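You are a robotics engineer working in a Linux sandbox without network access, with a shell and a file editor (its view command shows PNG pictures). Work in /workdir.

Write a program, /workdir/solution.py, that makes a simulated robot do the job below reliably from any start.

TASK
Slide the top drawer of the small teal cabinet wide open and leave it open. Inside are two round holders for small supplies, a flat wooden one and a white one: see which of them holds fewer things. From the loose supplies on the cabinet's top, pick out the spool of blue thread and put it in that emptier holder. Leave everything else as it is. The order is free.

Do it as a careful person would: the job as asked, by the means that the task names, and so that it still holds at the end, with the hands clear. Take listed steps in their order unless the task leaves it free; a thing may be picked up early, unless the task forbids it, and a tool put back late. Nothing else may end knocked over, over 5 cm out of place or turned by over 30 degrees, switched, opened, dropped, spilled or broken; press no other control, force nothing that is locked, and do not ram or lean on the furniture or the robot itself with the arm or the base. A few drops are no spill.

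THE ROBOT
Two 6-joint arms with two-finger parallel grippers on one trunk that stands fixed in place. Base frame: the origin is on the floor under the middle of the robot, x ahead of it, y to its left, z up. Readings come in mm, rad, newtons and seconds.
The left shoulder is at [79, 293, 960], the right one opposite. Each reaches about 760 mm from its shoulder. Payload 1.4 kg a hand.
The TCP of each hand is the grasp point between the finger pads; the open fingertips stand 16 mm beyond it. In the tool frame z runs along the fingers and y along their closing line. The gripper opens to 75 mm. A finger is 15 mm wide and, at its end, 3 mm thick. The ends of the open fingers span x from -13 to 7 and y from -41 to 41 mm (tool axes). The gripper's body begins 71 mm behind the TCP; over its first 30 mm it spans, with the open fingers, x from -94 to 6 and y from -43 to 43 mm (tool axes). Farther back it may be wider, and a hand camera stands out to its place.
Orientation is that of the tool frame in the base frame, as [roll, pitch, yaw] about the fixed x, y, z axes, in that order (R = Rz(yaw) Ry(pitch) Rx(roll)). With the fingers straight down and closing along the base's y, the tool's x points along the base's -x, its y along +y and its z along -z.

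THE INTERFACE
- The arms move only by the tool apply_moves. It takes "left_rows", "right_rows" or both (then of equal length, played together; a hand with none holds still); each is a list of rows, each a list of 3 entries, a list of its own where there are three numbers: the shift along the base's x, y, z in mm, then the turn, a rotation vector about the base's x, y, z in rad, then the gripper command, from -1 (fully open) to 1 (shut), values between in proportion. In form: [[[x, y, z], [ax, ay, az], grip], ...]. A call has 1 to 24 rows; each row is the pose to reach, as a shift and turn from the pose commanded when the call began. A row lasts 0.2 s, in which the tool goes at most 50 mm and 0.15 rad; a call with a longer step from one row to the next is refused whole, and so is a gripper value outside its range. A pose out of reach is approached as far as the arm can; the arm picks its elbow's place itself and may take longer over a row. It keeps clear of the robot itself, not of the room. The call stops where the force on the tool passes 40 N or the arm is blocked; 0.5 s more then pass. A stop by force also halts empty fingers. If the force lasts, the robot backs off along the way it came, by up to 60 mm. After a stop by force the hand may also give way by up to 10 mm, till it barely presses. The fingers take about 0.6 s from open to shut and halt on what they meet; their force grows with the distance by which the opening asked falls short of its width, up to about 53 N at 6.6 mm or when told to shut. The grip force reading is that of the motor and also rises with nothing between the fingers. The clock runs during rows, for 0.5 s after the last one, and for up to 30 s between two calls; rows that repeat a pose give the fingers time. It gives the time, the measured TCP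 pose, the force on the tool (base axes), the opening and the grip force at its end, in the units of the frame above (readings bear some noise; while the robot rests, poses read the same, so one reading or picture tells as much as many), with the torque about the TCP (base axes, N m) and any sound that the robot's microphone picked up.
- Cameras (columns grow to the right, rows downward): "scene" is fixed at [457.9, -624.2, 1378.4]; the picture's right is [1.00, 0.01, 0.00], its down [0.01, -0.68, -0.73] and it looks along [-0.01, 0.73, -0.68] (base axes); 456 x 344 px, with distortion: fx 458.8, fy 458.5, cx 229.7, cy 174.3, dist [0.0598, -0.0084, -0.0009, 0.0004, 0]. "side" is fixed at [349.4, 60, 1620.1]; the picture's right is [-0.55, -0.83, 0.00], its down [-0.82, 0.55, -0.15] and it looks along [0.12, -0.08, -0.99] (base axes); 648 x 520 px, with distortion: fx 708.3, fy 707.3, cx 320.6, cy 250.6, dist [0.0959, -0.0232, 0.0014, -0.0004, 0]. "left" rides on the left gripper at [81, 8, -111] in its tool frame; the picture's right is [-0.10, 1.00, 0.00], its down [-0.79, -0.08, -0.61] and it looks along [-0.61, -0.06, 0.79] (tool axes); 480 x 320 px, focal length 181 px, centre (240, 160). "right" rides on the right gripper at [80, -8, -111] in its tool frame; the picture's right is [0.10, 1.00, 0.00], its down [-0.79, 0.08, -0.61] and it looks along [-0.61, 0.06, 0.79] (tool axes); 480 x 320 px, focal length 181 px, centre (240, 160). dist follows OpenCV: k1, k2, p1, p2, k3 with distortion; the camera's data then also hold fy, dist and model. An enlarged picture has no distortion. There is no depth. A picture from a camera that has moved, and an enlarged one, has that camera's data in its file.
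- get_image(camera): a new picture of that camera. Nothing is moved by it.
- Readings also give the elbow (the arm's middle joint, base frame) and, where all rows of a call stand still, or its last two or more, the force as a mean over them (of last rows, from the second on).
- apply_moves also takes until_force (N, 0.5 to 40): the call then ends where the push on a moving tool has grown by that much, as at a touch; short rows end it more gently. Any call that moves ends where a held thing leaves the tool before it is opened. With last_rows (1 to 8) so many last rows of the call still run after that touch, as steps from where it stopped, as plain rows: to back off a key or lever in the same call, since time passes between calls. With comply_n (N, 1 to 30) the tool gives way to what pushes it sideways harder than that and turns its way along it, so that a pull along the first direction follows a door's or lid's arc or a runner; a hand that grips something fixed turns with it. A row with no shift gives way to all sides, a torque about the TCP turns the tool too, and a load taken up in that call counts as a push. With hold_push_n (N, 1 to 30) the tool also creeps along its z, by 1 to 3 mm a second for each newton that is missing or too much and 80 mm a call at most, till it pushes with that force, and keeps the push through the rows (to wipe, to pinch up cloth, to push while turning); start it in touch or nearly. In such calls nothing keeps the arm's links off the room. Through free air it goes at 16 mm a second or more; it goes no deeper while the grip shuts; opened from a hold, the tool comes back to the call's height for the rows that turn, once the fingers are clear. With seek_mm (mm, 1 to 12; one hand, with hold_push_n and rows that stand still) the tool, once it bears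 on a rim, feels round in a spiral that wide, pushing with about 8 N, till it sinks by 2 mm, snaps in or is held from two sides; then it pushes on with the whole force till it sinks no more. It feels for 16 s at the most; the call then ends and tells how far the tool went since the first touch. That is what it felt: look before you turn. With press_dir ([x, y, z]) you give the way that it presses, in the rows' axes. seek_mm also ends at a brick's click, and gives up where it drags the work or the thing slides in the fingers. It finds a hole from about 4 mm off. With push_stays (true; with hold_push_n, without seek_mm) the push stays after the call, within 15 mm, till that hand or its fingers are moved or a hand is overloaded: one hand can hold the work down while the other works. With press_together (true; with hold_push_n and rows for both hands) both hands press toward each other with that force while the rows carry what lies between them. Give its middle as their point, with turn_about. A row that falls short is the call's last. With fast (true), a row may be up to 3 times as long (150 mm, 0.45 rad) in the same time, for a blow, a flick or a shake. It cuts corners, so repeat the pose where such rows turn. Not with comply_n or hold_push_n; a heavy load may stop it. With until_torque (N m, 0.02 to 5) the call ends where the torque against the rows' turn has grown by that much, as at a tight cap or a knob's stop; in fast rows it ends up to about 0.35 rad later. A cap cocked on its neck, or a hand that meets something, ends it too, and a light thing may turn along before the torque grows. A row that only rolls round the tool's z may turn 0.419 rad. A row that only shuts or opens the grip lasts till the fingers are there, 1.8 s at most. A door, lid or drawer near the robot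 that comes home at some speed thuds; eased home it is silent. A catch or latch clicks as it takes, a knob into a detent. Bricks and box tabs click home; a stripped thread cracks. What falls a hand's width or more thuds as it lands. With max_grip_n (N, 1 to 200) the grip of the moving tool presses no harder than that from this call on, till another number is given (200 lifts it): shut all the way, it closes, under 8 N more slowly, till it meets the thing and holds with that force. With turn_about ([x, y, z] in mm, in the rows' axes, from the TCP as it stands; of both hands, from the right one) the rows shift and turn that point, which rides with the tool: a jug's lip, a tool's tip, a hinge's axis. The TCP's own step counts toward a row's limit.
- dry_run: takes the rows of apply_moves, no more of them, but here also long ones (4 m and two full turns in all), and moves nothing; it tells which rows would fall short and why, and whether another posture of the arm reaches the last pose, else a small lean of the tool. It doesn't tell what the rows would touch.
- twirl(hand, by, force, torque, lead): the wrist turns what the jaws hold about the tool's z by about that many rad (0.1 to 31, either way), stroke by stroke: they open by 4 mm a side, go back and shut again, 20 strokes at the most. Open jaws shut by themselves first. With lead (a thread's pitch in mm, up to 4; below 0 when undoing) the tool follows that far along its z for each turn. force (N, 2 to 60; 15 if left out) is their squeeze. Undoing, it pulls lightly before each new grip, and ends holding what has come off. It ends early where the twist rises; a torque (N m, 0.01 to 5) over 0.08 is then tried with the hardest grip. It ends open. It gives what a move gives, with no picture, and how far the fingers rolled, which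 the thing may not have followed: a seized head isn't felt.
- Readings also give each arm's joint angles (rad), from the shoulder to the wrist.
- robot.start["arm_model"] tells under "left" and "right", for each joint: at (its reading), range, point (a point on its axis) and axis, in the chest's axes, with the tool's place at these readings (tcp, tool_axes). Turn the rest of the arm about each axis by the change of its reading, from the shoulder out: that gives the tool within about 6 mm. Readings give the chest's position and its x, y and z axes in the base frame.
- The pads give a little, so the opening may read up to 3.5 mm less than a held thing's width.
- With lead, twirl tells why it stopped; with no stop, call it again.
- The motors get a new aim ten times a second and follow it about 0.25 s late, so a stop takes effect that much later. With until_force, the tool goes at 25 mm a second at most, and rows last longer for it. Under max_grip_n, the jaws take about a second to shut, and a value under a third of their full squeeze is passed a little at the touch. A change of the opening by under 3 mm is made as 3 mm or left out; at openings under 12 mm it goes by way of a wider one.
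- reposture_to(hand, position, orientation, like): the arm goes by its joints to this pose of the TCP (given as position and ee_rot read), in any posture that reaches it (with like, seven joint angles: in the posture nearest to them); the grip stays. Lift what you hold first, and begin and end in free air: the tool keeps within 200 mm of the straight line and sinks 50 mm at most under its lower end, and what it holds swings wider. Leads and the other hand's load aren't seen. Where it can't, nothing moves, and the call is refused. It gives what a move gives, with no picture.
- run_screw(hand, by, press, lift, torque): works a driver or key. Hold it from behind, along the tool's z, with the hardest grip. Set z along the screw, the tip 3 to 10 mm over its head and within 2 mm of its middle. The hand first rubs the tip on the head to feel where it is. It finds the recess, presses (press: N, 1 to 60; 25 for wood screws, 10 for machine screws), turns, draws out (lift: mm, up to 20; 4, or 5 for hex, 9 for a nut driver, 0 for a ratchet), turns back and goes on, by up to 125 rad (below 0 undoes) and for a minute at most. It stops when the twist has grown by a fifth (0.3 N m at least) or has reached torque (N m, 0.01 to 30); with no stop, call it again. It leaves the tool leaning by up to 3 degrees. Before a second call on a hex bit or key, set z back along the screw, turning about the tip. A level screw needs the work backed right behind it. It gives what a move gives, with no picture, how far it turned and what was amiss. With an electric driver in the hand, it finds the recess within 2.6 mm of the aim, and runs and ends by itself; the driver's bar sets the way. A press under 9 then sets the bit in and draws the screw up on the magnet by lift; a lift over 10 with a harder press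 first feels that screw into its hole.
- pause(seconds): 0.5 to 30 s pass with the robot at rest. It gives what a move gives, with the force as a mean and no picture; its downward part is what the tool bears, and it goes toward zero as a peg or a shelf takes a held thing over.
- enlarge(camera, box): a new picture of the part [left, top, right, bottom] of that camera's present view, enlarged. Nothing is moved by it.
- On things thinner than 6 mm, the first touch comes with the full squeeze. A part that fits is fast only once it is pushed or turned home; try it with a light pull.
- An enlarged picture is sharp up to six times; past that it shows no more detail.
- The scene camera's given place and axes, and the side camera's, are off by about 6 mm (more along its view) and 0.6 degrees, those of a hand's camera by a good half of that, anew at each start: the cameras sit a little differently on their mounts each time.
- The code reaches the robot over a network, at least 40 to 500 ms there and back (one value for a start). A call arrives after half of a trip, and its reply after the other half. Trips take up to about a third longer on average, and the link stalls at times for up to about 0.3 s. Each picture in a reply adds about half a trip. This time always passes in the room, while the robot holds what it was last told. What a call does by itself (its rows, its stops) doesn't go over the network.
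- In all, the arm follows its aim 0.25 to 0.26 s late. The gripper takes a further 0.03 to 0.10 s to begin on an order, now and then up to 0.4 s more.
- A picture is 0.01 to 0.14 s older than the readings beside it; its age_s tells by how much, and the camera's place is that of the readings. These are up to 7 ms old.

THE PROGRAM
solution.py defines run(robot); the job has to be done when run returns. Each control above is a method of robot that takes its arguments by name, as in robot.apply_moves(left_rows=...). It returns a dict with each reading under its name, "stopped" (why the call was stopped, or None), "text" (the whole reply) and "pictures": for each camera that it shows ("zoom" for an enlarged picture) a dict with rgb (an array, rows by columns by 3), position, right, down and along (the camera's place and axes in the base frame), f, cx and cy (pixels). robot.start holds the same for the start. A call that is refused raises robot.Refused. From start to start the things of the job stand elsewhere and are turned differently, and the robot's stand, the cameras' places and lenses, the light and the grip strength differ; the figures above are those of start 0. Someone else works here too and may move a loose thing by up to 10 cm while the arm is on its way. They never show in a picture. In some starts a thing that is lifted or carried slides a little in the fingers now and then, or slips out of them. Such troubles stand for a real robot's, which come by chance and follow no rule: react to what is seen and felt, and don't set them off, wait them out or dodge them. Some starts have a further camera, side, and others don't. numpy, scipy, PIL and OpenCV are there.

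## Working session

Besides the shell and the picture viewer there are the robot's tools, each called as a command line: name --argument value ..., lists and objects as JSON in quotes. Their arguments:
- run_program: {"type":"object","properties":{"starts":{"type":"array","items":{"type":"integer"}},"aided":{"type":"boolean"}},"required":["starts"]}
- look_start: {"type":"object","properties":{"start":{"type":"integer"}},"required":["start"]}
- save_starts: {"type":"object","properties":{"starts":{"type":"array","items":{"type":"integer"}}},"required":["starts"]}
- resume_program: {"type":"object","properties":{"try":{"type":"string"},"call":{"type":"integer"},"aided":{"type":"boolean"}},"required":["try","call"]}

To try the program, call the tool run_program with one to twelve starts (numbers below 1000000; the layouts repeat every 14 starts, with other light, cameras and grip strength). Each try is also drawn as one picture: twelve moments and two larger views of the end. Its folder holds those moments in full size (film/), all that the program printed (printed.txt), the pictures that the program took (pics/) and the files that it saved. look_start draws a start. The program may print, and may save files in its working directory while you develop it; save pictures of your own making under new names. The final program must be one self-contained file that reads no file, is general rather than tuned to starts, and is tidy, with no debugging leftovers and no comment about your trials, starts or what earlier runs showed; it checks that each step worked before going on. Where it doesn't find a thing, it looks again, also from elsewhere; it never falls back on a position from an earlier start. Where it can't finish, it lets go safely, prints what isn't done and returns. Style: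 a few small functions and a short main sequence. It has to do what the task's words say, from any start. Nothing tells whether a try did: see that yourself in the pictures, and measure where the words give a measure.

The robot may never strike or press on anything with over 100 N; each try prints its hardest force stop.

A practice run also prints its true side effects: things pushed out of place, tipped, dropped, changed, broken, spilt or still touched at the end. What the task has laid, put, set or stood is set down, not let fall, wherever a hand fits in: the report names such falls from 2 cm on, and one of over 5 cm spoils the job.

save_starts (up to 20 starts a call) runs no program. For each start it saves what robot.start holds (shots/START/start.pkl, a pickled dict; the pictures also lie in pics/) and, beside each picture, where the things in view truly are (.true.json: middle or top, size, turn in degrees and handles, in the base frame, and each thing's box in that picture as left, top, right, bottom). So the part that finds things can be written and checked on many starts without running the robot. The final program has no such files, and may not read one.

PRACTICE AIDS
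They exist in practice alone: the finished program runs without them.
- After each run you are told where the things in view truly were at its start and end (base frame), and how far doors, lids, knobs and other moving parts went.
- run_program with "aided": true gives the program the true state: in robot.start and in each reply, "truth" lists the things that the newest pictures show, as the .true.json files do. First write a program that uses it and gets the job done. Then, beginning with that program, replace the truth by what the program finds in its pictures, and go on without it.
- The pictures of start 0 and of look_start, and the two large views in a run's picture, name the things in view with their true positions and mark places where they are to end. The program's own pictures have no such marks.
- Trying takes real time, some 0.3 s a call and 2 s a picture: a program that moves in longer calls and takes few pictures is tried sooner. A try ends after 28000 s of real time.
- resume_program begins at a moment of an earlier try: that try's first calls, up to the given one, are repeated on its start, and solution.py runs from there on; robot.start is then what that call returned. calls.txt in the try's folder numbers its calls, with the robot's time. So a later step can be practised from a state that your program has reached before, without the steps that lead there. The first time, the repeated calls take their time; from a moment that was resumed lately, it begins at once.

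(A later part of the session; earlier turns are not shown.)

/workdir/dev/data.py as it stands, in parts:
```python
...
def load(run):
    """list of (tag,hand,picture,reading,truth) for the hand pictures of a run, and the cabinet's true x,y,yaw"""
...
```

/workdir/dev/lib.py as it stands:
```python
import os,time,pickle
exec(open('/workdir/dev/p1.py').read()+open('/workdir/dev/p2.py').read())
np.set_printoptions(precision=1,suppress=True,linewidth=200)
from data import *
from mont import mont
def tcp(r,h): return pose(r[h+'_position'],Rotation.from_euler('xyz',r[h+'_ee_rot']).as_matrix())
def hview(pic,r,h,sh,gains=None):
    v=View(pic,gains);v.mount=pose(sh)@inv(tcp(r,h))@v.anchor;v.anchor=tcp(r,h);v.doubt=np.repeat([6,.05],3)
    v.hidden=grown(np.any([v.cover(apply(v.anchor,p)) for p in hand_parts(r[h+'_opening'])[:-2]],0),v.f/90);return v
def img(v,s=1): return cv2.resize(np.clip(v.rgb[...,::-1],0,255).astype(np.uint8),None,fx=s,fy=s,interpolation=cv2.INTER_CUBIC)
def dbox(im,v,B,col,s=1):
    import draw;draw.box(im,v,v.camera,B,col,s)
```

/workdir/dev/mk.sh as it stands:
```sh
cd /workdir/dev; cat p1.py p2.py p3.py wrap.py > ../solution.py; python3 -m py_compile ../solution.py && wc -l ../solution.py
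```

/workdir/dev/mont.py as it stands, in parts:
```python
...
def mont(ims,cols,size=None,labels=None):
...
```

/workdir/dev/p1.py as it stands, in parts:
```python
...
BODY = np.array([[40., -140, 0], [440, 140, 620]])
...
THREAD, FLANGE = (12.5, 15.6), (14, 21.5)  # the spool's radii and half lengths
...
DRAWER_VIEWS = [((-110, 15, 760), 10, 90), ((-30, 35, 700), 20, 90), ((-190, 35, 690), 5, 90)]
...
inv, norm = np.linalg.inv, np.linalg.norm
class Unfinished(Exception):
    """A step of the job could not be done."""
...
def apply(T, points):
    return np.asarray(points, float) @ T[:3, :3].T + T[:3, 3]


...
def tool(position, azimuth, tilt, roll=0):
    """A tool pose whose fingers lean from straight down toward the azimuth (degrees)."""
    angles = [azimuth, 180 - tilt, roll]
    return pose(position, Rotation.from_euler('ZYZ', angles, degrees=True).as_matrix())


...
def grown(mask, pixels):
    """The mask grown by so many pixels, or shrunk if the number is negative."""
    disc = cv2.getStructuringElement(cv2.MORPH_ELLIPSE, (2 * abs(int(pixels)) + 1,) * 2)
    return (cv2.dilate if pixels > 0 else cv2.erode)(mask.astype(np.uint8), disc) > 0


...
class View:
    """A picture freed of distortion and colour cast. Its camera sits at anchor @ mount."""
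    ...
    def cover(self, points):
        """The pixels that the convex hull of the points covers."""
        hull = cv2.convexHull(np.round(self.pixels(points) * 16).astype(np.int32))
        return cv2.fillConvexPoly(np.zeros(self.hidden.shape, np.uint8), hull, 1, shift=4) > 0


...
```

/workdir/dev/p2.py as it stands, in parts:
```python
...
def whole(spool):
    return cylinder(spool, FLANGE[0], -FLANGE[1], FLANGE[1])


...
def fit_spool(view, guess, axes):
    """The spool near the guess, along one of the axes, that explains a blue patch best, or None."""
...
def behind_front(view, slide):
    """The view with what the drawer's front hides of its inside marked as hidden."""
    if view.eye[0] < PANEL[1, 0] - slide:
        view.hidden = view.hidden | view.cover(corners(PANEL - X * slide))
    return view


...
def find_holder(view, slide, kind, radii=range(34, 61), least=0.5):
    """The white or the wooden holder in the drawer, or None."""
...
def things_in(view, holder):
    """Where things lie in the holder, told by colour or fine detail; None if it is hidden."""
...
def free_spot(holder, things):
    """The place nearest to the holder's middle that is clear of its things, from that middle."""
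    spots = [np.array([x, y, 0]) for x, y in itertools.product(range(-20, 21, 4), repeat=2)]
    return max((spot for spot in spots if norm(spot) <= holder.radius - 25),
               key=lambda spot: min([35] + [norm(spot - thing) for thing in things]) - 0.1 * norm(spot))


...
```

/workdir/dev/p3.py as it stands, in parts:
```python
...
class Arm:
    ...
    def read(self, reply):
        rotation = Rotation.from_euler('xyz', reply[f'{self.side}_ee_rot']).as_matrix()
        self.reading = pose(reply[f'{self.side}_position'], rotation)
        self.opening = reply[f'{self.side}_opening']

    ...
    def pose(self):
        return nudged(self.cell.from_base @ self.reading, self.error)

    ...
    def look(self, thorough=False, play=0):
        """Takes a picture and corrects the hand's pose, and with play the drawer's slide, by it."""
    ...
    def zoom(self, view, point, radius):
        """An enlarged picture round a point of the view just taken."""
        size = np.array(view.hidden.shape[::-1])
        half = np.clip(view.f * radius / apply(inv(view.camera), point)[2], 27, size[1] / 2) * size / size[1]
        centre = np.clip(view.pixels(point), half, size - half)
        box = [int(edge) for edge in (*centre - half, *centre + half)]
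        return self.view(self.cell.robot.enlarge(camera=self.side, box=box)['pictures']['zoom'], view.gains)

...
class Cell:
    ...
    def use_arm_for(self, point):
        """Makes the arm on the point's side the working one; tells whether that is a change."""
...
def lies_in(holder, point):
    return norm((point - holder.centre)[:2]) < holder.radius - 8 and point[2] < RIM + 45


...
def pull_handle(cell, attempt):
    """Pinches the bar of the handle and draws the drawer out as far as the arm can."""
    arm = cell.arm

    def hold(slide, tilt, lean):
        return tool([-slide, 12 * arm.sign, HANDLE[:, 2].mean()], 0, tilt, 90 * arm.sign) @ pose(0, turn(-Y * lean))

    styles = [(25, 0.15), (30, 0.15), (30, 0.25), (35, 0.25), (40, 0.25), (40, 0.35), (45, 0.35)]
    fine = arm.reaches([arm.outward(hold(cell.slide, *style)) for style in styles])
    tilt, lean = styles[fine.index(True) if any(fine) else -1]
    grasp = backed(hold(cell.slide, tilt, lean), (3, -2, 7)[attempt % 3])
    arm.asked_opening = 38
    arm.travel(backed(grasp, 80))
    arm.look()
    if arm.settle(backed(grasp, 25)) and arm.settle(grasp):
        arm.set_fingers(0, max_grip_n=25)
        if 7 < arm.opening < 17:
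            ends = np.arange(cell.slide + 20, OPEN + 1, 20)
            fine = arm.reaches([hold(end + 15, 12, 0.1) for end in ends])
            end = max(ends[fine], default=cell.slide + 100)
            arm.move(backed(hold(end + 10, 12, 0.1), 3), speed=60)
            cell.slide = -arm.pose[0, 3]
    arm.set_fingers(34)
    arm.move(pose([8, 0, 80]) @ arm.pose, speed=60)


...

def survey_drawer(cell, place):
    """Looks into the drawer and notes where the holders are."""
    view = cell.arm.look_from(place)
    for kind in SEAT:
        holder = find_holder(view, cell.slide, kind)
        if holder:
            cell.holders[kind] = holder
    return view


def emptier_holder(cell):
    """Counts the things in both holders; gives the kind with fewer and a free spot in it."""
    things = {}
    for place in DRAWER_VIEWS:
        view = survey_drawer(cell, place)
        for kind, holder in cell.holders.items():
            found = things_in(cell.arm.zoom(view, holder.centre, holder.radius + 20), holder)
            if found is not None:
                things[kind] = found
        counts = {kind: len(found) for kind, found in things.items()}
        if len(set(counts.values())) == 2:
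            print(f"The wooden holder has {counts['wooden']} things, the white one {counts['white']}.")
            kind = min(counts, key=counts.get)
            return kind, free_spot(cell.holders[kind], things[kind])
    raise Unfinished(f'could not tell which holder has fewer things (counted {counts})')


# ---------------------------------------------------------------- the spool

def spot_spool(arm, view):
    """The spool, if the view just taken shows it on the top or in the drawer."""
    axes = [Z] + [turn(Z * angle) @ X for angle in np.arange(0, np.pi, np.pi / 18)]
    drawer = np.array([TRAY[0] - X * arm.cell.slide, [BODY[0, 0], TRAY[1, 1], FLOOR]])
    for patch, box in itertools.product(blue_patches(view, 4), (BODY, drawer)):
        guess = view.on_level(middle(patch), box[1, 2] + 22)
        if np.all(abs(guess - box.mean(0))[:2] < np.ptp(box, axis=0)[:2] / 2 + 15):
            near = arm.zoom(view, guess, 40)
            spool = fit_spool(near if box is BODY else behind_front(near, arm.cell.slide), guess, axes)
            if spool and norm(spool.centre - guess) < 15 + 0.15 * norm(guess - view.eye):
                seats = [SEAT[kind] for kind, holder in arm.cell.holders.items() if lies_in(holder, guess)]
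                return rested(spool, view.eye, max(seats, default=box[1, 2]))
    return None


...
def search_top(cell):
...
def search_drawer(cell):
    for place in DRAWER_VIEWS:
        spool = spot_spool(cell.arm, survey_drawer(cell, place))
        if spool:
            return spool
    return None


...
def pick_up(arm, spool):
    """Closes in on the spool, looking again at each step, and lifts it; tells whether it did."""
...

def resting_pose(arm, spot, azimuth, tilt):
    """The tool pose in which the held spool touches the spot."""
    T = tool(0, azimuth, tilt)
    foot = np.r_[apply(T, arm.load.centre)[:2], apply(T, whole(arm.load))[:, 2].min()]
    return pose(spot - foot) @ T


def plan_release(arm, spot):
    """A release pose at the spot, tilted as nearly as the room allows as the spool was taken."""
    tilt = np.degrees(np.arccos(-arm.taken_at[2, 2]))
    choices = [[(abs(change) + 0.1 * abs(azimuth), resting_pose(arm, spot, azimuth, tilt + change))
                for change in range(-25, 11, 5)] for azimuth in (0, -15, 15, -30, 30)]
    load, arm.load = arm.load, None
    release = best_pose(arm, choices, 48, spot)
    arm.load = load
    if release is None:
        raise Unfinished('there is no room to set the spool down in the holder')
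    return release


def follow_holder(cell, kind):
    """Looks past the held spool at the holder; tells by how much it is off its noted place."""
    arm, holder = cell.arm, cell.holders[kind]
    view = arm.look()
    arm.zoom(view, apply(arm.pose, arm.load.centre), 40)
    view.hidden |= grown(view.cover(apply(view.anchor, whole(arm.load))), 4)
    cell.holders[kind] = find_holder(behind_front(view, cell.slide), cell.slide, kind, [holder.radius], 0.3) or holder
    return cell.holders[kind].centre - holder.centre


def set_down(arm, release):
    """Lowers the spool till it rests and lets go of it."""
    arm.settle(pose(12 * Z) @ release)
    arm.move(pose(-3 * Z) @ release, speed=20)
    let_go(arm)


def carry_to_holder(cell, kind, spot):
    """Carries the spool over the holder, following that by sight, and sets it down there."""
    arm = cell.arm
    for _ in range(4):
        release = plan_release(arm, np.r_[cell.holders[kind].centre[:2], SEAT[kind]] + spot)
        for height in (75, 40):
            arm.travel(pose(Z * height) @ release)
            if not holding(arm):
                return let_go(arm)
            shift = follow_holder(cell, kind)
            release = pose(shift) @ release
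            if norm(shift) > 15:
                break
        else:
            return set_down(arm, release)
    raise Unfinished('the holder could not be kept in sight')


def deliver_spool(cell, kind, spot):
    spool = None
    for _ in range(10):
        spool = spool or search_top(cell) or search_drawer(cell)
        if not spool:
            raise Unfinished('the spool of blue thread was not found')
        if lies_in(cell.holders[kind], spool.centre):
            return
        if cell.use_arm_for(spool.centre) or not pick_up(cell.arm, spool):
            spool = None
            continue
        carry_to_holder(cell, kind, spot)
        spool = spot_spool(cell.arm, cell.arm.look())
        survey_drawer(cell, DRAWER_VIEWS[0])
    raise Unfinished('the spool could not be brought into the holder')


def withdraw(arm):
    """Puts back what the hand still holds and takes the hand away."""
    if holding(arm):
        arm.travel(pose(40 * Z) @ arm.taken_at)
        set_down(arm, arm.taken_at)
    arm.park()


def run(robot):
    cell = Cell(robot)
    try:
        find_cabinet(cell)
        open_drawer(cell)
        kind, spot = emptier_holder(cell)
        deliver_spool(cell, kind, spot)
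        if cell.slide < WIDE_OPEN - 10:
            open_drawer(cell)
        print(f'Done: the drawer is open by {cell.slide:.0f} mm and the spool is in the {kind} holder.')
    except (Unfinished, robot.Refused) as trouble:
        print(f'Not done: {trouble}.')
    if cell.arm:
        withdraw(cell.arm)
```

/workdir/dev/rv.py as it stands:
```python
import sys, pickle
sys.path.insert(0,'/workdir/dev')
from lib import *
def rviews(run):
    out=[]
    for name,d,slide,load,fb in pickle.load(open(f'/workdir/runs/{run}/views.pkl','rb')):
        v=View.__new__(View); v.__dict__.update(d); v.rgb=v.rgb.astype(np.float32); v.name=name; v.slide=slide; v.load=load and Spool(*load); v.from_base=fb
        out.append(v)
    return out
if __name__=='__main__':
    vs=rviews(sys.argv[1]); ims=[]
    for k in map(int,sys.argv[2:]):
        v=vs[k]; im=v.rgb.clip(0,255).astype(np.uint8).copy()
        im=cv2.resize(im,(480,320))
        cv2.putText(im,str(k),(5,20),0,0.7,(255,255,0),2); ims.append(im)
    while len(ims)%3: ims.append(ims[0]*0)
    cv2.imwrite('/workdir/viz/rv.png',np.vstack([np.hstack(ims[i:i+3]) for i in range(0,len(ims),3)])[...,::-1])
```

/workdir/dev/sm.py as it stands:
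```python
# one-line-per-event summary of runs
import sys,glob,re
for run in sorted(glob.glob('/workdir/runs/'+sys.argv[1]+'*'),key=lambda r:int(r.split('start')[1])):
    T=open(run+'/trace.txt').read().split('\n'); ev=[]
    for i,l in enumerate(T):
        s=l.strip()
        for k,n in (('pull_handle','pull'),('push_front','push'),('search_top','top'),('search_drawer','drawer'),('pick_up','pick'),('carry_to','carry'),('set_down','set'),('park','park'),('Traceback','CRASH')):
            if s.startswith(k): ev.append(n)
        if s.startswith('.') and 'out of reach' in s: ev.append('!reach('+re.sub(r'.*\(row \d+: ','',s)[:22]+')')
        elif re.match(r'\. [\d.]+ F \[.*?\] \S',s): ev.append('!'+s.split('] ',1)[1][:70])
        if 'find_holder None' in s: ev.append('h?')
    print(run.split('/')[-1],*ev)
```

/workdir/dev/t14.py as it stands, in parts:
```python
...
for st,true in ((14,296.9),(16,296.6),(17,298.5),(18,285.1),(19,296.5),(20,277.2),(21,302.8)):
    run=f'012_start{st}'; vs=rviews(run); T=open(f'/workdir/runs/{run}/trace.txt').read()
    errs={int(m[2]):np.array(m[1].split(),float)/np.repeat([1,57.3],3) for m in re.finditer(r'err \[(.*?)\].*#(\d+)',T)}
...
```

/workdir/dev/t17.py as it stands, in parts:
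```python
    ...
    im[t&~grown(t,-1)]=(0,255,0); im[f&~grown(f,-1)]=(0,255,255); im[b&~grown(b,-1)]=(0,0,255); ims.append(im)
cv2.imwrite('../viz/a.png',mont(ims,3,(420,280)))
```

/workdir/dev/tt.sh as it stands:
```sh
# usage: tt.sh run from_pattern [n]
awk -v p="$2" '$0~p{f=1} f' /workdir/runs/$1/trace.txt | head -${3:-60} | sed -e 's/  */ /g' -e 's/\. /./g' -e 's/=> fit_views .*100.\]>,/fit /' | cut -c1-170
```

run_program --starts '[20,22,23,24,25,26,27]' --aided true

```text
start 20: the program ran to its end; ended at 165 s after 105 calls; force stops 0; side effects: none; picture: runs/013_start20/film.png
truly, at the start (base frame, mm): top stationery cabinet drawer middle [728.0, 10.0, 537.0], slid to 0.0 (shut 0.0, open 315.0); thread spool middle [665.0, -52.0, 641.0], turned -42.0 degrees; embossing folder lid middle [462.0, -325.0, 810.0], turned to -0.0 degrees (shut 0.0, open 78.0); press bed middle [466.0, -325.0, 804.0], slid to 0.0 (shut 0.0, open 165.0); steel roller middle [550.0, -325.0, 829.0], turned to 0.0 degrees (shut 0.0, open 360.0); crank embossing press middle [550.0, -325.0, 822.0], turned -90.0 degrees; cream note paper middle [305.0, -350.0, 760.0], its own corners [[251.0, -280.0, 760.0], [251.0, -420.0, 760.0], [359.0, -420.0, 760.0], [359.0, -280.0, 760.0]], 100% lying open; press crank middle [550.0, -427.0, 891.0], turned to 0.0 degrees (shut 0.0, open 360.0); punch catch drawer middle [599.0, -580.0, 767.0], slid to 0.0 (shut 0.0, open 100.0)
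truly, at the end (base frame, mm): top stationery cabinet drawer middle [426.0, 10.0, 537.0], slid to 301.6 (shut 0.0, open 315.0); thread spool middle [366.0, -37.0, 545.0], turned -57.0 degrees; button dish middle [389.0, -35.0, 526.0], turned -90.0 degrees; cream note paper middle [305.0, -350.0, 760.0], its own corners [[251.0, -280.0, 760.0], [251.0, -420.0, 760.0], [359.0, -420.0, 760.0], [359.0, -280.0, 760.0]], 100% lying open; embossing folder lid middle [462.0, -325.0, 810.0], turned to -0.0 degrees (shut 0.0, open 78.0); press bed middle [466.0, -325.0, 804.0], slid to 0.0 (shut 0.0, open 165.0); steel roller middle [550.0, -325.0, 829.0], turned to 0.0 degrees (shut 0.0, open 360.0); press crank middle [550.0, -427.0, 891.0], turned to 0.0 degrees (shut 0.0, open 360.0); crank embossing press middle [550.0, -325.0, 822.0], turned -90.0 degrees
truly, parts that move: top stationery cabinet drawer slides from 0 (shut) to 315 (open) mm: 0 at the start, 0 to 301.6 on the way, 301.6 at the end; embossing folder lid turns from 0 (shut) to 78 (open) degrees: -0 at the start, -0 to -0 on the way, -0 at the end; press bed slides from 0 (shut) to 165 (open) mm: 0 at the start, 0 to 0 on the way, 0 at the end; steel roller turns from 0 (shut) to 360 (open) degrees: 0 at the start, 0 to 0 on the way, 0 at the end; press crank turns from 0 (shut) to 360 (open) degrees: 0 at the start, 0 to 0 on the way, 0 at the end; punch catch drawer slides from 0 (shut) to 100 (open) mm: 0 at the start, 0 to 0 on the way, 0 at the end; second stationery cabinet drawer slides from 0 (shut) to 315 (open) mm: 0 at the start, 0 to 0 on the way, 0 at the end; third stationery cabinet drawer slides from 0 (shut) to 315 (open) mm: 0 at the start, 0 to 0 on the way, 0 at the end
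The wooden holder has 3 things, the white one 0.
Done: the drawer is open by 309 mm and the spool is in the white holder.

start 22: the program ran to its end; ended at 149 s after 94 calls; force stops 0; side effects: none; picture: runs/013_start22/film.png
truly, at the start (base frame, mm): top stationery cabinet drawer middle [678.0, -40.0, 537.0], slid to 0.0 (shut 0.0, open 315.0); thread spool middle [572.0, -28.0, 641.0], turned 85.0 degrees; embossing folder lid middle [412.0, -375.0, 810.0], turned to -0.0 degrees (shut 0.0, open 78.0); press bed middle [416.0, -375.0, 804.0], slid to 0.0 (shut 0.0, open 165.0); steel roller middle [500.0, -375.0, 829.0], turned to 0.0 degrees (shut 0.0, open 360.0); crank embossing press middle [500.0, -375.0, 822.0], turned -90.0 degrees; cream note paper middle [255.0, -400.0, 760.0], its own corners [[201.0, -330.0, 760.0], [201.0, -470.0, 760.0], [309.0, -470.0, 760.0], [309.0, -330.0, 760.0]], 100% lying open; eraser middle [674.0, -100.0, 626.0], turned -90.0 degrees
truly, at the end (base frame, mm): top stationery cabinet drawer middle [373.0, -40.0, 537.0], slid to 304.2 (shut 0.0, open 315.0); thread spool middle [332.0, -79.0, 545.0], turned 66.0 degrees; button dish middle [337.0, -85.0, 526.0], turned -90.0 degrees; embossing folder lid middle [412.0, -375.0, 810.0], turned to -0.0 degrees (shut 0.0, open 78.0); press bed middle [416.0, -375.0, 804.0], slid to 0.0 (shut 0.0, open 165.0); cream note paper middle [255.0, -400.0, 760.0], its own corners [[201.0, -330.0, 760.0], [201.0, -470.0, 760.0], [309.0, -470.0, 760.0], [309.0, -330.0, 760.0]], 100% lying open; steel roller middle [500.0, -375.0, 829.0], turned to 0.0 degrees (shut 0.0, open 360.0); crank embossing press middle [500.0, -375.0, 822.0], turned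 -90.0 degrees; press crank middle [500.0, -477.0, 891.0], turned to 0.0 degrees (shut 0.0, open 360.0)
truly, parts that move: top stationery cabinet drawer slides from 0 (shut) to 315 (open) mm: 0 at the start, 0 to 304.2 on the way, 304.2 at the end; embossing folder lid turns from 0 (shut) to 78 (open) degrees: -0 at the start, -0 to -0 on the way, -0 at the end; press bed slides from 0 (shut) to 165 (open) mm: 0 at the start, 0 to 0 on the way, 0 at the end; steel roller turns from 0 (shut) to 360 (open) degrees: 0 at the start, 0 to 0 on the way, 0 at the end; second stationery cabinet drawer slides from 0 (shut) to 315 (open) mm: 0 at the start, 0 to 0 on the way, 0 at the end; third stationery cabinet drawer slides from 0 (shut) to 315 (open) mm: 0 at the start, 0 to 0 on the way, 0 at the end; fourth stationery cabinet drawer slides from 0 (shut) to 315 (open) mm: 0 at the start, 0 to 0 on the way, 0 at the end; fifth stationery cabinet drawer slides from 0 (shut) to 315 (open) mm: 0 at the start, 0 to 0 on the way, 0 at the end
The wooden holder has 3 things, the white one 0.
Done: the drawer is open by 306 mm and the spool is in the white holder.

start 23: the program ran to its end; ended at 179 s after 105 calls; force stops 0; side effects: none; picture: runs/013_start23/film.png
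truly, at the start (base frame, mm): top stationery cabinet drawer middle [678.0, 10.0, 537.0], slid to 0.0 (shut 0.0, open 315.0); thread spool middle [602.0, 15.0, 641.0], turned -80.0 degrees; embossing folder lid middle [412.0, -325.0, 810.0], turned to -0.0 degrees (shut 0.0, open 78.0); press bed middle [416.0, -325.0, 804.0], slid to 0.0 (shut 0.0, open 165.0); steel roller middle [500.0, -325.0, 829.0], turned to 0.0 degrees (shut 0.0, open 360.0); crank embossing press middle [500.0, -325.0, 822.0], turned -90.0 degrees; cream note paper middle [255.0, -350.0, 760.0], its own corners [[201.0, -280.0, 760.0], [201.0, -420.0, 760.0], [309.0, -420.0, 760.0], [309.0, -280.0, 760.0]], 100% lying open; press crank middle [500.0, -427.0, 891.0], turned to 0.0 degrees (shut 0.0, open 360.0); eraser middle [655.0, -50.0, 626.0], turned -90.0 degrees; glue stick middle [735.0, -60.0, 668.0], turned -90.0 degrees; pink washi tape roll middle [745.0, 50.0, 627.0], turned -90.0 degrees
truly, at the end (base frame, mm): top stationery cabinet drawer middle [375.0, 10.0, 537.0], slid to 303.0 (shut 0.0, open 315.0); thread spool middle [332.0, -34.0, 545.0], turned -81.0 degrees; button dish middle [338.0, -35.0, 526.0], turned -90.0 degrees; embossing folder lid middle [412.0, -325.0, 810.0], turned to -0.0 degrees (shut 0.0, open 78.0); press bed middle [416.0, -325.0, 804.0], slid to 0.0 (shut 0.0, open 165.0); cream note paper middle [255.0, -350.0, 760.0], its own corners [[201.0, -280.0, 760.0], [201.0, -420.0, 760.0], [309.0, -420.0, 760.0], [309.0, -280.0, 760.0]], 100% lying open; steel roller middle [500.0, -325.0, 829.0], turned to 0.0 degrees (shut 0.0, open 360.0); press crank middle [500.0, -427.0, 891.0], turned to 0.0 degrees (shut 0.0, open 360.0); crank embossing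 press middle [500.0, -325.0, 822.0], turned -90.0 degrees; punch lever middle [585.0, -580.0, 833.0], turned to -0.0 degrees (shut 0.0, open 15.0); punch catch drawer middle [549.0, -580.0, 767.0], slid to 0.0 (shut 0.0, open 100.0)
truly, parts that move: top stationery cabinet drawer slides from 0 (shut) to 315 (open) mm: 0 at the start, 0 to 303 on the way, 303 at the end; embossing folder lid turns from 0 (shut) to 78 (open) degrees: -0 at the start, -0 to -0 on the way, -0 at the end; press bed slides from 0 (shut) to 165 (open) mm: 0 at the start, 0 to 0 on the way, 0 at the end; steel roller turns from 0 (shut) to 360 (open) degrees: 0 at the start, 0 to 0 on the way, 0 at the end; press crank turns from 0 (shut) to 360 (open) degrees: 0 at the start, 0 to 0 on the way, 0 at the end; second stationery cabinet drawer slides from 0 (shut) to 315 (open) mm: 0 at the start, 0 to 0 on the way, 0 at the end; third stationery cabinet drawer slides from 0 (shut) to 315 (open) mm: 0 at the start, 0 to 0 on the way, 0 at the end; fourth stationery cabinet drawer slides from 0 (shut) to 315 (open) mm: 0 at the start, 0 to 0 on the way, 0 at the end
The wooden holder has 3 things, the white one 0.
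Done: the drawer is open by 309 mm and the spool is in the white holder.

start 24: the program ran to its end; ended at 140 s after 103 calls; force stops 0; side effects: none; picture: runs/013_start24/film.png
truly, at the start (base frame, mm): top stationery cabinet drawer middle [678.0, 10.0, 537.0], slid to 0.0 (shut 0.0, open 315.0); thread spool middle [671.0, 23.0, 641.0], turned -27.0 degrees; embossing folder lid middle [412.0, -325.0, 810.0], turned to -0.0 degrees (shut 0.0, open 78.0); press bed middle [416.0, -325.0, 804.0], slid to 0.0 (shut 0.0, open 165.0); steel roller middle [500.0, -325.0, 829.0], turned to 0.0 degrees (shut 0.0, open 360.0); crank embossing press middle [500.0, -325.0, 822.0], turned -90.0 degrees; press crank middle [500.0, -427.0, 891.0], turned to 0.0 degrees (shut 0.0, open 360.0); cream note paper middle [255.0, -350.0, 760.0], its own corners [[201.0, -280.0, 760.0], [201.0, -420.0, 760.0], [309.0, -420.0, 760.0], [309.0, -280.0, 760.0]], 100% lying open; eraser middle [620.0, -15.0, 626.0], turned -90.0 degrees; punch lever middle [585.0, -580.0, 833.0], turned to -0.0 degrees (shut 0.0, open 15.0); pink washi tape roll middle [710.0, 85.0, 627.0], turned -90.0 degrees; punch catch drawer middle [549.0, -580.0, 767.0], slid to 0.0 (shut 0.0, open 100.0); glue stick middle [700.0, -25.0, 668.0], turned -90.0 degrees
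truly, at the end (base frame, mm): top stationery cabinet drawer middle [377.0, 10.0, 537.0], slid to 301.0 (shut 0.0, open 315.0); thread spool middle [331.0, -33.0, 545.0], turned -24.0 degrees; button dish middle [340.0, -35.0, 526.0], turned -90.0 degrees; embossing folder lid middle [412.0, -325.0, 810.0], turned to -0.0 degrees (shut 0.0, open 78.0); press bed middle [416.0, -325.0, 804.0], slid to 0.0 (shut 0.0, open 165.0); cream note paper middle [255.0, -350.0, 760.0], its own corners [[201.0, -280.0, 760.0], [201.0, -420.0, 760.0], [309.0, -420.0, 760.0], [309.0, -280.0, 760.0]], 100% lying open; steel roller middle [500.0, -325.0, 829.0], turned to 0.0 degrees (shut 0.0, open 360.0); press crank middle [500.0, -427.0, 891.0], turned to 0.0 degrees (shut 0.0, open 360.0); crank embossing press middle [500.0, -325.0, 822.0], turned -90.0 degrees; punch lever middle [585.0, -580.0, 833.0], turned to -0.0 degrees (shut 0.0, open 15.0); punch catch drawer middle [549.0, -580.0, 767.0], slid to 0.0 (shut 0.0, open 100.0)
truly, parts that move: top stationery cabinet drawer slides from 0 (shut) to 315 (open) mm: 0 at the start, 0 to 301 on the way, 301 at the end; embossing folder lid turns from 0 (shut) to 78 (open) degrees: -0 at the start, -0 to -0 on the way, -0 at the end; press bed slides from 0 (shut) to 165 (open) mm: 0 at the start, 0 to 0 on the way, 0 at the end; steel roller turns from 0 (shut) to 360 (open) degrees: 0 at the start, 0 to 0 on the way, 0 at the end; press crank turns from 0 (shut) to 360 (open) degrees: 0 at the start, 0 to 0 on the way, 0 at the end; punch lever turns from 0 (shut) to 15 (open) degrees: -0 at the start, -0 to -0 on the way, -0 at the end; punch catch drawer slides from 0 (shut) to 100 (open) mm: 0 at the start, 0 to 0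 on the way, 0 at the end; second stationery cabinet drawer slides from 0 (shut) to 315 (open) mm: 0 at the start, 0 to 0 on the way, 0 at the end
The wooden holder has 3 things, the white one 0.
Done: the drawer is open by 306 mm and the spool is in the white holder.

start 25: the program ran to its end; ended at 138 s after 94 calls; force stops 0; side effects: none; picture: runs/013_start25/film.png
truly, at the start (base frame, mm): top stationery cabinet drawer middle [728.0, -40.0, 537.0], slid to 0.0 (shut 0.0, open 315.0); thread spool middle [652.0, 75.0, 641.0], turned 152.0 degrees; embossing folder lid middle [462.0, -375.0, 810.0], turned to -0.0 degrees (shut 0.0, open 78.0); press bed middle [466.0, -375.0, 804.0], slid to 0.0 (shut 0.0, open 165.0); steel roller middle [550.0, -375.0, 829.0], turned to 0.0 degrees (shut 0.0, open 360.0); cream note paper middle [305.0, -400.0, 760.0], its own corners [[251.0, -330.0, 760.0], [251.0, -470.0, 760.0], [359.0, -470.0, 760.0], [359.0, -330.0, 760.0]], 100% lying open; crank embossing press middle [550.0, -375.0, 822.0], turned -90.0 degrees; press crank middle [550.0, -477.0, 891.0], turned to 0.0 degrees (shut 0.0, open 360.0); eraser middle [670.0, -57.0, 626.0], turned -90.0 degrees
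truly, at the end (base frame, mm): top stationery cabinet drawer middle [428.0, -40.0, 537.0], slid to 299.2 (shut 0.0, open 315.0); thread spool middle [414.0, -89.0, 545.0], turned 137.0 degrees; button dish middle [428.0, -89.0, 526.0], turned -90.0 degrees; cream note paper middle [305.0, -400.0, 760.0], its own corners [[251.0, -330.0, 760.0], [251.0, -470.0, 760.0], [359.0, -470.0, 760.0], [359.0, -330.0, 760.0]], 100% lying open; embossing folder lid middle [462.0, -375.0, 810.0], turned to -0.0 degrees (shut 0.0, open 78.0); press bed middle [466.0, -375.0, 804.0], slid to 0.0 (shut 0.0, open 165.0); steel roller middle [550.0, -375.0, 829.0], turned to 0.0 degrees (shut 0.0, open 360.0); crank embossing press middle [550.0, -375.0, 822.0], turned -90.0 degrees; press crank middle [550.0, -477.0, 891.0], turned to 0.0 degrees (shut 0.0, open 360.0)
truly, parts that move: top stationery cabinet drawer slides from 0 (shut) to 315 (open) mm: 0 at the start, 0 to 299.2 on the way, 299.2 at the end; embossing folder lid turns from 0 (shut) to 78 (open) degrees: -0 at the start, -0 to -0 on the way, -0 at the end; press bed slides from 0 (shut) to 165 (open) mm: 0 at the start, 0 to 0 on the way, 0 at the end; steel roller turns from 0 (shut) to 360 (open) degrees: 0 at the start, 0 to 0 on the way, 0 at the end; press crank turns from 0 (shut) to 360 (open) degrees: 0 at the start, 0 to 0 on the way, 0 at the end; second stationery cabinet drawer slides from 0 (shut) to 315 (open) mm: 0 at the start, 0 to 0 on the way, 0 at the end; third stationery cabinet drawer slides from 0 (shut) to 315 (open) mm: 0 at the start, 0 to 0 on the way, 0 at the end; fourth stationery cabinet drawer slides from 0 (shut) to 315 (open) mm: 0 at the start, 0 to 0 on the way, 0 at the end
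The wooden holder has 3 things, the white one 0.
Done: the drawer is open by 304 mm and the spool is in the white holder.

start 26: the program ran to its end; ended at 135 s after 101 calls; force stops 0; side effects: none; picture: runs/013_start26/film.png
truly, at the start (base frame, mm): top stationery cabinet drawer middle [678.0, 10.0, 537.0], slid to 0.0 (shut 0.0, open 315.0); thread spool middle [577.0, -64.0, 641.0], turned 146.0 degrees; embossing folder lid middle [412.0, -325.0, 810.0], turned to -0.0 degrees (shut 0.0, open 78.0); press bed middle [416.0, -325.0, 804.0], slid to 0.0 (shut 0.0, open 165.0); steel roller middle [500.0, -325.0, 829.0], turned to 0.0 degrees (shut 0.0, open 360.0); crank embossing press middle [500.0, -325.0, 822.0], turned -90.0 degrees; cream note paper middle [255.0, -350.0, 760.0], its own corners [[201.0, -280.0, 760.0], [201.0, -420.0, 760.0], [309.0, -420.0, 760.0], [309.0, -280.0, 760.0]], 100% lying open; press crank middle [500.0, -427.0, 891.0], turned to 0.0 degrees (shut 0.0, open 360.0); eraser middle [620.0, -108.0, 626.0], turned -90.0 degrees; glue stick middle [700.0, -118.0, 668.0], turned -90.0 degrees; pink washi tape roll middle [710.0, -8.0, 627.0], turned -90.0 degrees
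truly, at the end (base frame, mm): top stationery cabinet drawer middle [379.0, 10.0, 537.0], slid to 298.5 (shut 0.0, open 315.0); thread spool middle [335.0, -35.0, 545.0], turned 149.0 degrees; button dish middle [342.0, -35.0, 526.0], turned -90.0 degrees; embossing folder lid middle [412.0, -325.0, 810.0], turned to -0.0 degrees (shut 0.0, open 78.0); press bed middle [416.0, -325.0, 804.0], slid to 0.0 (shut 0.0, open 165.0); cream note paper middle [255.0, -350.0, 760.0], its own corners [[201.0, -280.0, 760.0], [201.0, -420.0, 760.0], [309.0, -420.0, 760.0], [309.0, -280.0, 760.0]], 100% lying open; steel roller middle [500.0, -325.0, 829.0], turned to 0.0 degrees (shut 0.0, open 360.0); press crank middle [500.0, -427.0, 891.0], turned to 0.0 degrees (shut 0.0, open 360.0); crank embossing press middle [500.0, -325.0, 822.0], turned -90.0 degrees; punch lever middle [585.0, -580.0, 833.0], turned to -0.0 degrees (shut 0.0, open 15.0); punch catch drawer middle [549.0, -580.0, 767.0], slid to 0.0 (shut 0.0, open 100.0)
truly, parts that move: top stationery cabinet drawer slides from 0 (shut) to 315 (open) mm: 0 at the start, 0 to 298.5 on the way, 298.5 at the end; embossing folder lid turns from 0 (shut) to 78 (open) degrees: -0 at the start, -0 to -0 on the way, -0 at the end; press bed slides from 0 (shut) to 165 (open) mm: 0 at the start, 0 to 0 on the way, 0 at the end; steel roller turns from 0 (shut) to 360 (open) degrees: 0 at the start, 0 to 0 on the way, 0 at the end; press crank turns from 0 (shut) to 360 (open) degrees: 0 at the start, 0 to 0 on the way, 0 at the end; punch lever turns from 0 (shut) to 15 (open) degrees: -0 at the start, -0 to -0 on the way, -0 at the end; punch catch drawer slides from 0 (shut) to 100 (open) mm: 0 at the start, 0 to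 0 on the way, 0 at the end; second stationery cabinet drawer slides from 0 (shut) to 315 (open) mm: 0 at the start, 0 to 0 on the way, 0 at the end
The wooden holder has 3 things, the white one 0.
Done: the drawer is open by 307 mm and the spool is in the white holder.

start 27: the program ran to its end; ended at 101 s after 81 calls; force stops 0; side effects: none; picture: runs/013_start27/film.png
truly, at the start (base frame, mm): top stationery cabinet drawer middle [678.0, 10.0, 537.0], slid to 0.0 (shut 0.0, open 315.0); thread spool middle [617.0, 133.0, 641.0], turned -99.0 degrees; embossing folder lid middle [412.0, -325.0, 810.0], turned to -0.0 degrees (shut 0.0, open 78.0); press bed middle [416.0, -325.0, 804.0], slid to 0.0 (shut 0.0, open 165.0); steel roller middle [500.0, -325.0, 829.0], turned to 0.0 degrees (shut 0.0, open 360.0); cream note paper middle [255.0, -350.0, 760.0], its own corners [[201.0, -280.0, 760.0], [201.0, -420.0, 760.0], [309.0, -420.0, 760.0], [309.0, -280.0, 760.0]], 100% lying open; crank embossing press middle [500.0, -325.0, 822.0], turned -90.0 degrees; press crank middle [500.0, -427.0, 891.0], turned to 0.0 degrees (shut 0.0, open 360.0); eraser middle [620.0, -86.0, 626.0], turned -90.0 degrees; pink washi tape roll middle [710.0, 14.0, 627.0], turned -90.0 degrees
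truly, at the end (base frame, mm): top stationery cabinet drawer middle [372.0, 10.0, 537.0], slid to 305.1 (shut 0.0, open 315.0); thread spool middle [331.0, -36.0, 545.0], turned -99.0 degrees; button dish middle [336.0, -35.0, 526.0], turned -90.0 degrees; embossing folder lid middle [412.0, -325.0, 810.0], turned to -0.0 degrees (shut 0.0, open 78.0); press bed middle [416.0, -325.0, 804.0], slid to 0.0 (shut 0.0, open 165.0); cream note paper middle [255.0, -350.0, 760.0], its own corners [[201.0, -280.0, 760.0], [201.0, -420.0, 760.0], [309.0, -420.0, 760.0], [309.0, -280.0, 760.0]], 100% lying open; steel roller middle [500.0, -325.0, 829.0], turned to 0.0 degrees (shut 0.0, open 360.0); crank embossing press middle [500.0, -325.0, 822.0], turned -90.0 degrees; punch lever middle [585.0, -580.0, 833.0], turned to -0.0 degrees (shut 0.0, open 15.0); punch catch drawer middle [549.0, -580.0, 767.0], slid to 0.0 (shut 0.0, open 100.0)
truly, parts that move: top stationery cabinet drawer slides from 0 (shut) to 315 (open) mm: 0 at the start, 0 to 305.1 on the way, 305.1 at the end; embossing folder lid turns from 0 (shut) to 78 (open) degrees: -0 at the start, -0 to -0 on the way, -0 at the end; press bed slides from 0 (shut) to 165 (open) mm: 0 at the start, 0 to 0 on the way, 0 at the end; steel roller turns from 0 (shut) to 360 (open) degrees: 0 at the start, 0 to 0 on the way, 0 at the end; press crank turns from 0 (shut) to 360 (open) degrees: 0 at the start, 0 to 0 on the way, 0 at the end; punch lever turns from 0 (shut) to 15 (open) degrees: -0 at the start, -0 to -0 on the way, -0 at the end; punch catch drawer slides from 0 (shut) to 100 (open) mm: 0 at the start, 0 to 0 on the way, 0 at the end; second stationery cabinet drawer slides from 0 (shut) to 315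 (open) mm: 0 at the start, 0 to 0 on the way, 0 at the end
The wooden holder has 3 things, the white one 0.
Done: the drawer is open by 306 mm and the spool is in the white holder.
```

```bash
cd /workdir; python3 dev/sm.py 013; for s in 20 25 24; do echo; sh dev/tt.sh 013_start$s '^ carry_to' 90 | grep -E 'T |look View|find_holder|set_fingers|=> Spool' | head -12; done; grep -h -B1 -A1 'Holder.white' runs/013_start20/trace.txt | head -4 | cut -c1-150
```

```text
013_start20 park pull !reach(the arm can't take tha) !reach(the arm would meet the) push top park top pick carry h? set top drawer park
013_start22 park pull push top pick carry set top drawer park
013_start23 park pull push top pick top pick carry h? set top park
013_start24 park pull push top pick top pick carry h? set top park
013_start25 park pull push top park top pick carry set park !reach(the arm can't take tha)
013_start26 park pull push top park top pick carry h? set top drawer park
013_start27 park pull push top pick carry h? set top park

 T spool [-182.8 -46.8 629.] 14 n dish [-182.8 -43.8 526.] 0 301.6
 => look View err [-1.4 -4.1 1.-2.9 -2.5 0.4] pose <[-182.4 -47.3 628.] z[ 59.-0.-81.]> #24
 => find_holder Holder[white, [-192.9 -45.539.], 51] 
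 T spool [-191.8 -46.8 599.] 15 n dish [-182.8 -43.8 526.] 0 301.6
 => look View err [ 0.4 -3.8 0.7 -3.-2.6 0.2] pose <[-191.-46.9 597.1] z[ 58.-1.-82.]> #26
 => find_holder None 
 => set_fingers None at <[-194.6 -44.6 548.3] z[ 56.0.-83.]> open 47.8
 T spool [-205.8 -45.9 545.] 0 n dish [-182.8 -43.8 526.] 0 301.6
 => look View err [-2.6 -2.3 3.1 -2.4 -4.6 1.1] pose <[-199.-46.3 606.6] z[ 59.1.-81.]> #28
 T spool [-205.8 -45.9 545.] 0 n dish [-182.8 -43.8 526.] 0 301.6
 => look View err [-2.3 -1.1.4 -1.9 -2.2 1.2] pose <[-108.2 -11.3 767.6] z[ 18.-10.-98.]> #30
 => find_holder Holder[white, [-184.9 -44.539.], 50] 

 T spool [-137.7 -53.9 634.] 16 n dish [-146.7 -55.8 526.] 0 299.2
 => look View err [-5.7 7.9 -1.6 -1.2 0.2 4.1] pose <[-136.3 -51.6 640.8] z[ 43.-11.-90.]> #23
 => find_holder Holder[white, [-151.9 -50.539.], 50] 
 T spool [-153.6 -48.8 585.] 18 n dish [-146.7 -55.8 526.] 0 299.2
 => look View err [-5.3 8.9 -1.1 -1.7 -0.4.3] pose <[-152.5 -46.1 591.6] z[ 40.-11.-91.]> #25
 => find_holder Holder[white, [-152.9 -51.539.], 50] 
 => set_fingers None at <[-151.7 -55.2 554.7] z[ 41.-12.-90.]> open 47.5
 T spool [-160.7 -55.7 545.] 0 n dish [-146.7 -55.8 526.] 0 299.2
 => look View err [-5.1 10.6 -4.8 -1.8 -0.5 4.2] pose <[-156.9 -47.7 600.3] z[ 41.-11.-90.]> #27
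 => Spool[[-161.2 -50.8 542.5], [0.0.1.]] 
 T spool [-160.7 -55.7 545.] 0 n dish [-146.7 -55.8 526.] 0 299.2
 => look View err [-6.9 9.2 -4.6 -1.1 -0.4 4.3] pose <[-112.8 10.7 758.] z[ 16.1.-99.]> #30

 T spool [-177.1 -31.623.] 1 n dish [-183.1 -44.526.] 0 301.0
 => look View err [ 3.8 9.8 -7.2 3.2 -0.9 0.3] pose <[-178.4 -32.7 624.1] z[ 51.2.-86.]> #27
 => find_holder Holder[white, [-187.8 -44.539.], 50] 
 T spool [-186.1 -41.596.] 1 n dish [-183.1 -44.526.] 0 301.0
 => look View err [ 6.10.7 -6.9 3.1 -1.2 0.4] pose <[-186.9 -42.7 596.9] z[ 51.0.-86.]> #29
 => find_holder None 
 => set_fingers None at <[-192.-43.5 546.4] z[ 49.0.-87.]> open 48.5
 T spool [-192.1 -42.545.] 0 n dish [-183.1 -44.526.] 0 301.0
 => look View err [ 5.2 10.2 -7.9 3.1 -0.9 0.2] pose <[-194.1 -39.4 600.4] z[ 48.1.-87.]> #31
 T spool [-192.1 -42.545.] 0 n dish [-183.1 -44.526.] 0 301.0
 => look View err [ 1.3 4.-1.6 2.2 -0.9 -0.5] pose <[-117.3 9.4 762.6] z[ 13.6.-99.]> #34
 => find_holder Holder[white, [-184.-45.539.], 51] 
     => look View err [ 0.   5.7 -2.9 -0.6  2.5  0.5] pose <[-109.    12.9  759.3] z[ 17.  -0. -99.]> #5
     => find_holder Holder[white, [-183.9  -46.   539. ], 51] 
     => find_holder Holder[wooden, [-185.9   52.   539. ], 41] 
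--
```

```bash
cd /workdir; grep -h -B1 -A1 'out of reach' runs/013*/trace.txt | sed -e 's/  */ /g' -e 's/hand out of reach, approached as far as the arm can//' | cut -c1-170; cat > dev/t18.py <<'E'
from rv import *
import re
ims=[]
for s in (20,22,23,24,26,27):
    run=f'013_start{s}'; T=open(f'/workdir/runs/{run}/trace.txt').read(); T=T[T.index('set_down'):]
    k=int(re.search(r'look View.*#(\d+)',T)[1]); vs=rviews(run)
    print(s,[l.strip()[:80] for l in T[T.index('spot_spool'):T.index('survey_drawer')].split('\n')][1:])
    for v in vs[k:k+2]:
        im=img(v); behind_front(v,v.slide); im[v.hidden&~grown(v.hidden,-1)]=(0,0,255); ims.append(im)
cv2.imwrite('../viz/a.png',mont(ims,4,(330,220)))
E
cd dev; python3 t18.py
```

```text
 => True at <[-298.3 8.2 551.3] z[ 25. -12. -96.]> open 11.6
 . 35.2 F [1.1, -0.5, -0.2] ["left : row 1 (row 1: the arm can't take that pose from this posture; short by 0.0 mm and 0.087 rad)"]
 => set_fingers None at <[-296.5 8.8 551.5] z[ 26. -12. -96.]> open 33.5
 move left <[-288.5 8.8 631.5] z[ 26. -12. -96.]> {'speed': 60}
 . 36.3 F [0.6, -0.7, -1.9] ["left : row 1 (row 1: the arm would meet the robot's body; short by 14.0 mm and 0.0 rad)"]
 => False at <[-301. 14.5 550.4] z[ 25. -11. -96.]> open 33.5
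--
 move left <[-112.8 10.7 858. ] z[ 16. 1. -99.]> 
 . 134.0 F [-2.0, 2.0, 3.6] ["left : row 3 (row 3: the arm can't take that pose from this posture; short by 20.0 mm and 0.0 rad)"]
 => False at <[-107.9 6.3 830. ] z[ 20. -2. -98.]> open 74.6
20 ['=> zoom View  #29', '=> fit_spool Spool[[-14.1 153.5 416.8], [-0.8  0.6  0. ]]', '']
22 ['=> zoom View  #24', '=> fit_spool None', '=> zoom View  #25', '=> fit_spool None', '=> zoom View  #26', '=> fit_spool None', '']
23 ['=> zoom View  #33', '=> fit_spool None', '=> zoom View  #34', '=> fit_spool None', '']
24 ['=> zoom View  #32', '=> fit_spool None', '=> zoom View  #33', '=> fit_spool Spool[[ 38.1 -44.5 332.7], [0.5 0.9 0. ]]', '']
26 ['=> zoom View  #29', '=> fit_spool None', '=> zoom View  #30', '=> fit_spool None', '=> zoom View  #31', '=> fit_spool None', '']
27 ['=> zoom View  #24', '=> fit_spool None', '=> zoom View  #25', '=> fit_spool Spool[[ 17.5 -47.6 358. ], [0.6 0.8 0. ]]', '=> zoom View  #26', '=> fit_spool Spool[[ 38.8 -46.3 339.6], [0.6 0.8 0. ]]', '']
```

View /workdir/viz/a.png

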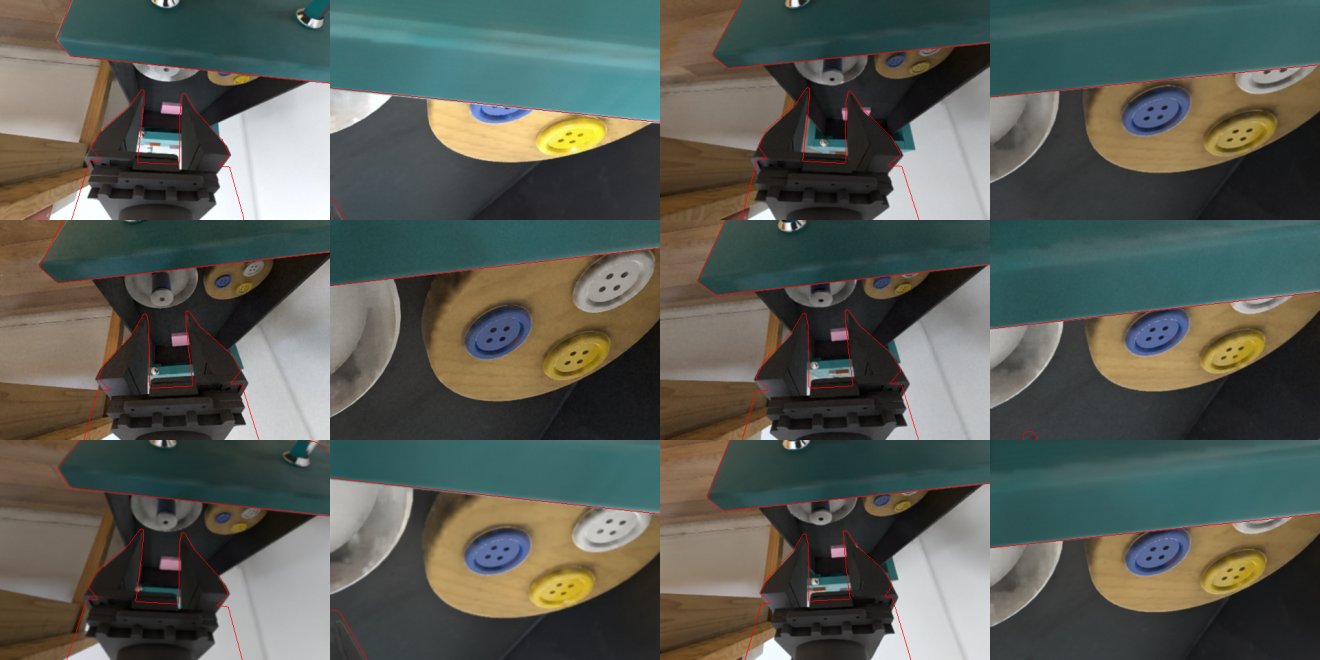

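```bash
cd /workdir/dev; cat > ed.py <<'E'
class Ed:
    def __init__(s,f): s.f='/workdir/dev/'+f; s.p=open(s.f).read()
    def rep(s,a,b):
        assert s.p.count(a)==1,(s.p.count(a),a); s.p=s.p.replace(a,b); s.save()
    def section(s,a,b,new):
        i=s.p.index(a); j=s.p.index(b,i) if b else len(s.p); s.p=s.p[:i]+new+s.p[j:]; s.save()
    def save(s): open(s.f,'w').write(s.p)
E
python3 - <<'E'
from ed import Ed
e=Ed('p3.py')
e.rep("hold(end + 15, 12, 0.1) for end in ends","hold(end + 35, 12, 0.1) for end in ends")
e.section('def emptier_holder','# ---------------------------------------------------------------- the spool','''def contents(cell, place):
    """The things in each holder that shows from the place."""
    view = survey_drawer(cell, place)
    found = {kind: things_in(cell.arm.zoom(view, holder.centre, holder.radius + 20), holder)
             for kind, holder in cell.holders.items()}
    return {kind: things for kind, things in found.items() if things is not None}


def emptier_holder(cell):
    """Counts the things in both holders; gives the kind with fewer, and its things."""
    things = {}
    for place in DRAWER_VIEWS:
        things.update(contents(cell, place))
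        counts = {kind: len(found) for kind, found in things.items()}
        if len(set(counts.values())) == 2:
            print(f"The wooden holder has {counts['wooden']} things, the white one {counts['white']}.")
            kind = min(counts, key=counts.get)
            return kind, things[kind]
    raise Unfinished(f'could not tell which holder has fewer things (counted {counts})')


''')
e.rep("""            near = arm.zoom(view, guess, 40)
            spool = fit_spool(near if box is BODY else behind_front(near, arm.cell.slide), guess, axes)
""","""            near = arm.zoom(view, guess, 40)
            spool = fit_spool(near if box is BODY else behind_front(near, arm.cell.slide), guess, axes)
""")
e.section('def resting_pose','def plan_release','''def resting_pose(arm, spot, azimuth, tilt):
    """The tool pose in which the foot of the held spool touches the spot."""
    T = tool(0, azimuth, tilt)
    axis = T[:3, :3] @ arm.load.axis
    foot = apply(T, arm.load.centre) - FLANGE[1] * axis[2] * axis
    foot[2] = apply(T, whole(arm.load))[:, 2].min()
    return pose(spot - foot) @ T


''')
e.section('def follow_holder','def set_down','''def holder_moved(cell, kind):
    """Looks past the held spool at the holder and notes its new place, if it has one."""
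    arm, holder = cell.arm, cell.holders[kind]
    view = behind_front(arm.look(), cell.slide)
    arm.zoom(view, apply(arm.pose, arm.load.centre), 40)
    view.hidden |= grown(view.cover(apply(view.anchor, whole(arm.load))), 4)
    seen = find_holder(view, cell.slide, kind, [holder.radius], least=0.3)
    if seen and norm(seen.centre - holder.centre) > 14:
        cell.holders[kind] = seen
    return cell.holders[kind] is seen


''')
e.rep("""            shift = follow_holder(cell, kind)
            release = pose(shift) @ release
            if norm(shift) > 15:
                break
""","""            if holder_moved(cell, kind):
                break
""")
e.section('def deliver_spool','def withdraw','''def deliver_spool(cell, kind, things):
    """Brings the spool to the holder, till it is seen there or the holder has a thing more."""
    for _ in range(10):
        spool = search_top(cell) or search_drawer(cell)
        if not spool:
            raise Unfinished('the spool of blue thread was not found')
        if lies_in(cell.holders[kind], spool.centre):
            return
        if not cell.use_arm_for(spool.centre) and pick_up(cell.arm, spool):
            carry_to_holder(cell, kind, free_spot(cell.holders[kind], things))
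            if len(contents(cell, DRAWER_VIEWS[0]).get(kind, [])) > len(things):
                return
    raise Unfinished('the spool could not be brought into the holder')


''')
e.rep("""        kind, spot = emptier_holder(cell)
        deliver_spool(cell, kind, spot)""","""        kind, things = emptier_holder(cell)
        deliver_spool(cell, kind, things)""")
e=Ed('wrap.py'); e.rep('follow_holder','holder_moved')
E
sh mk.sh
```

```text
995 ../solution.py
```

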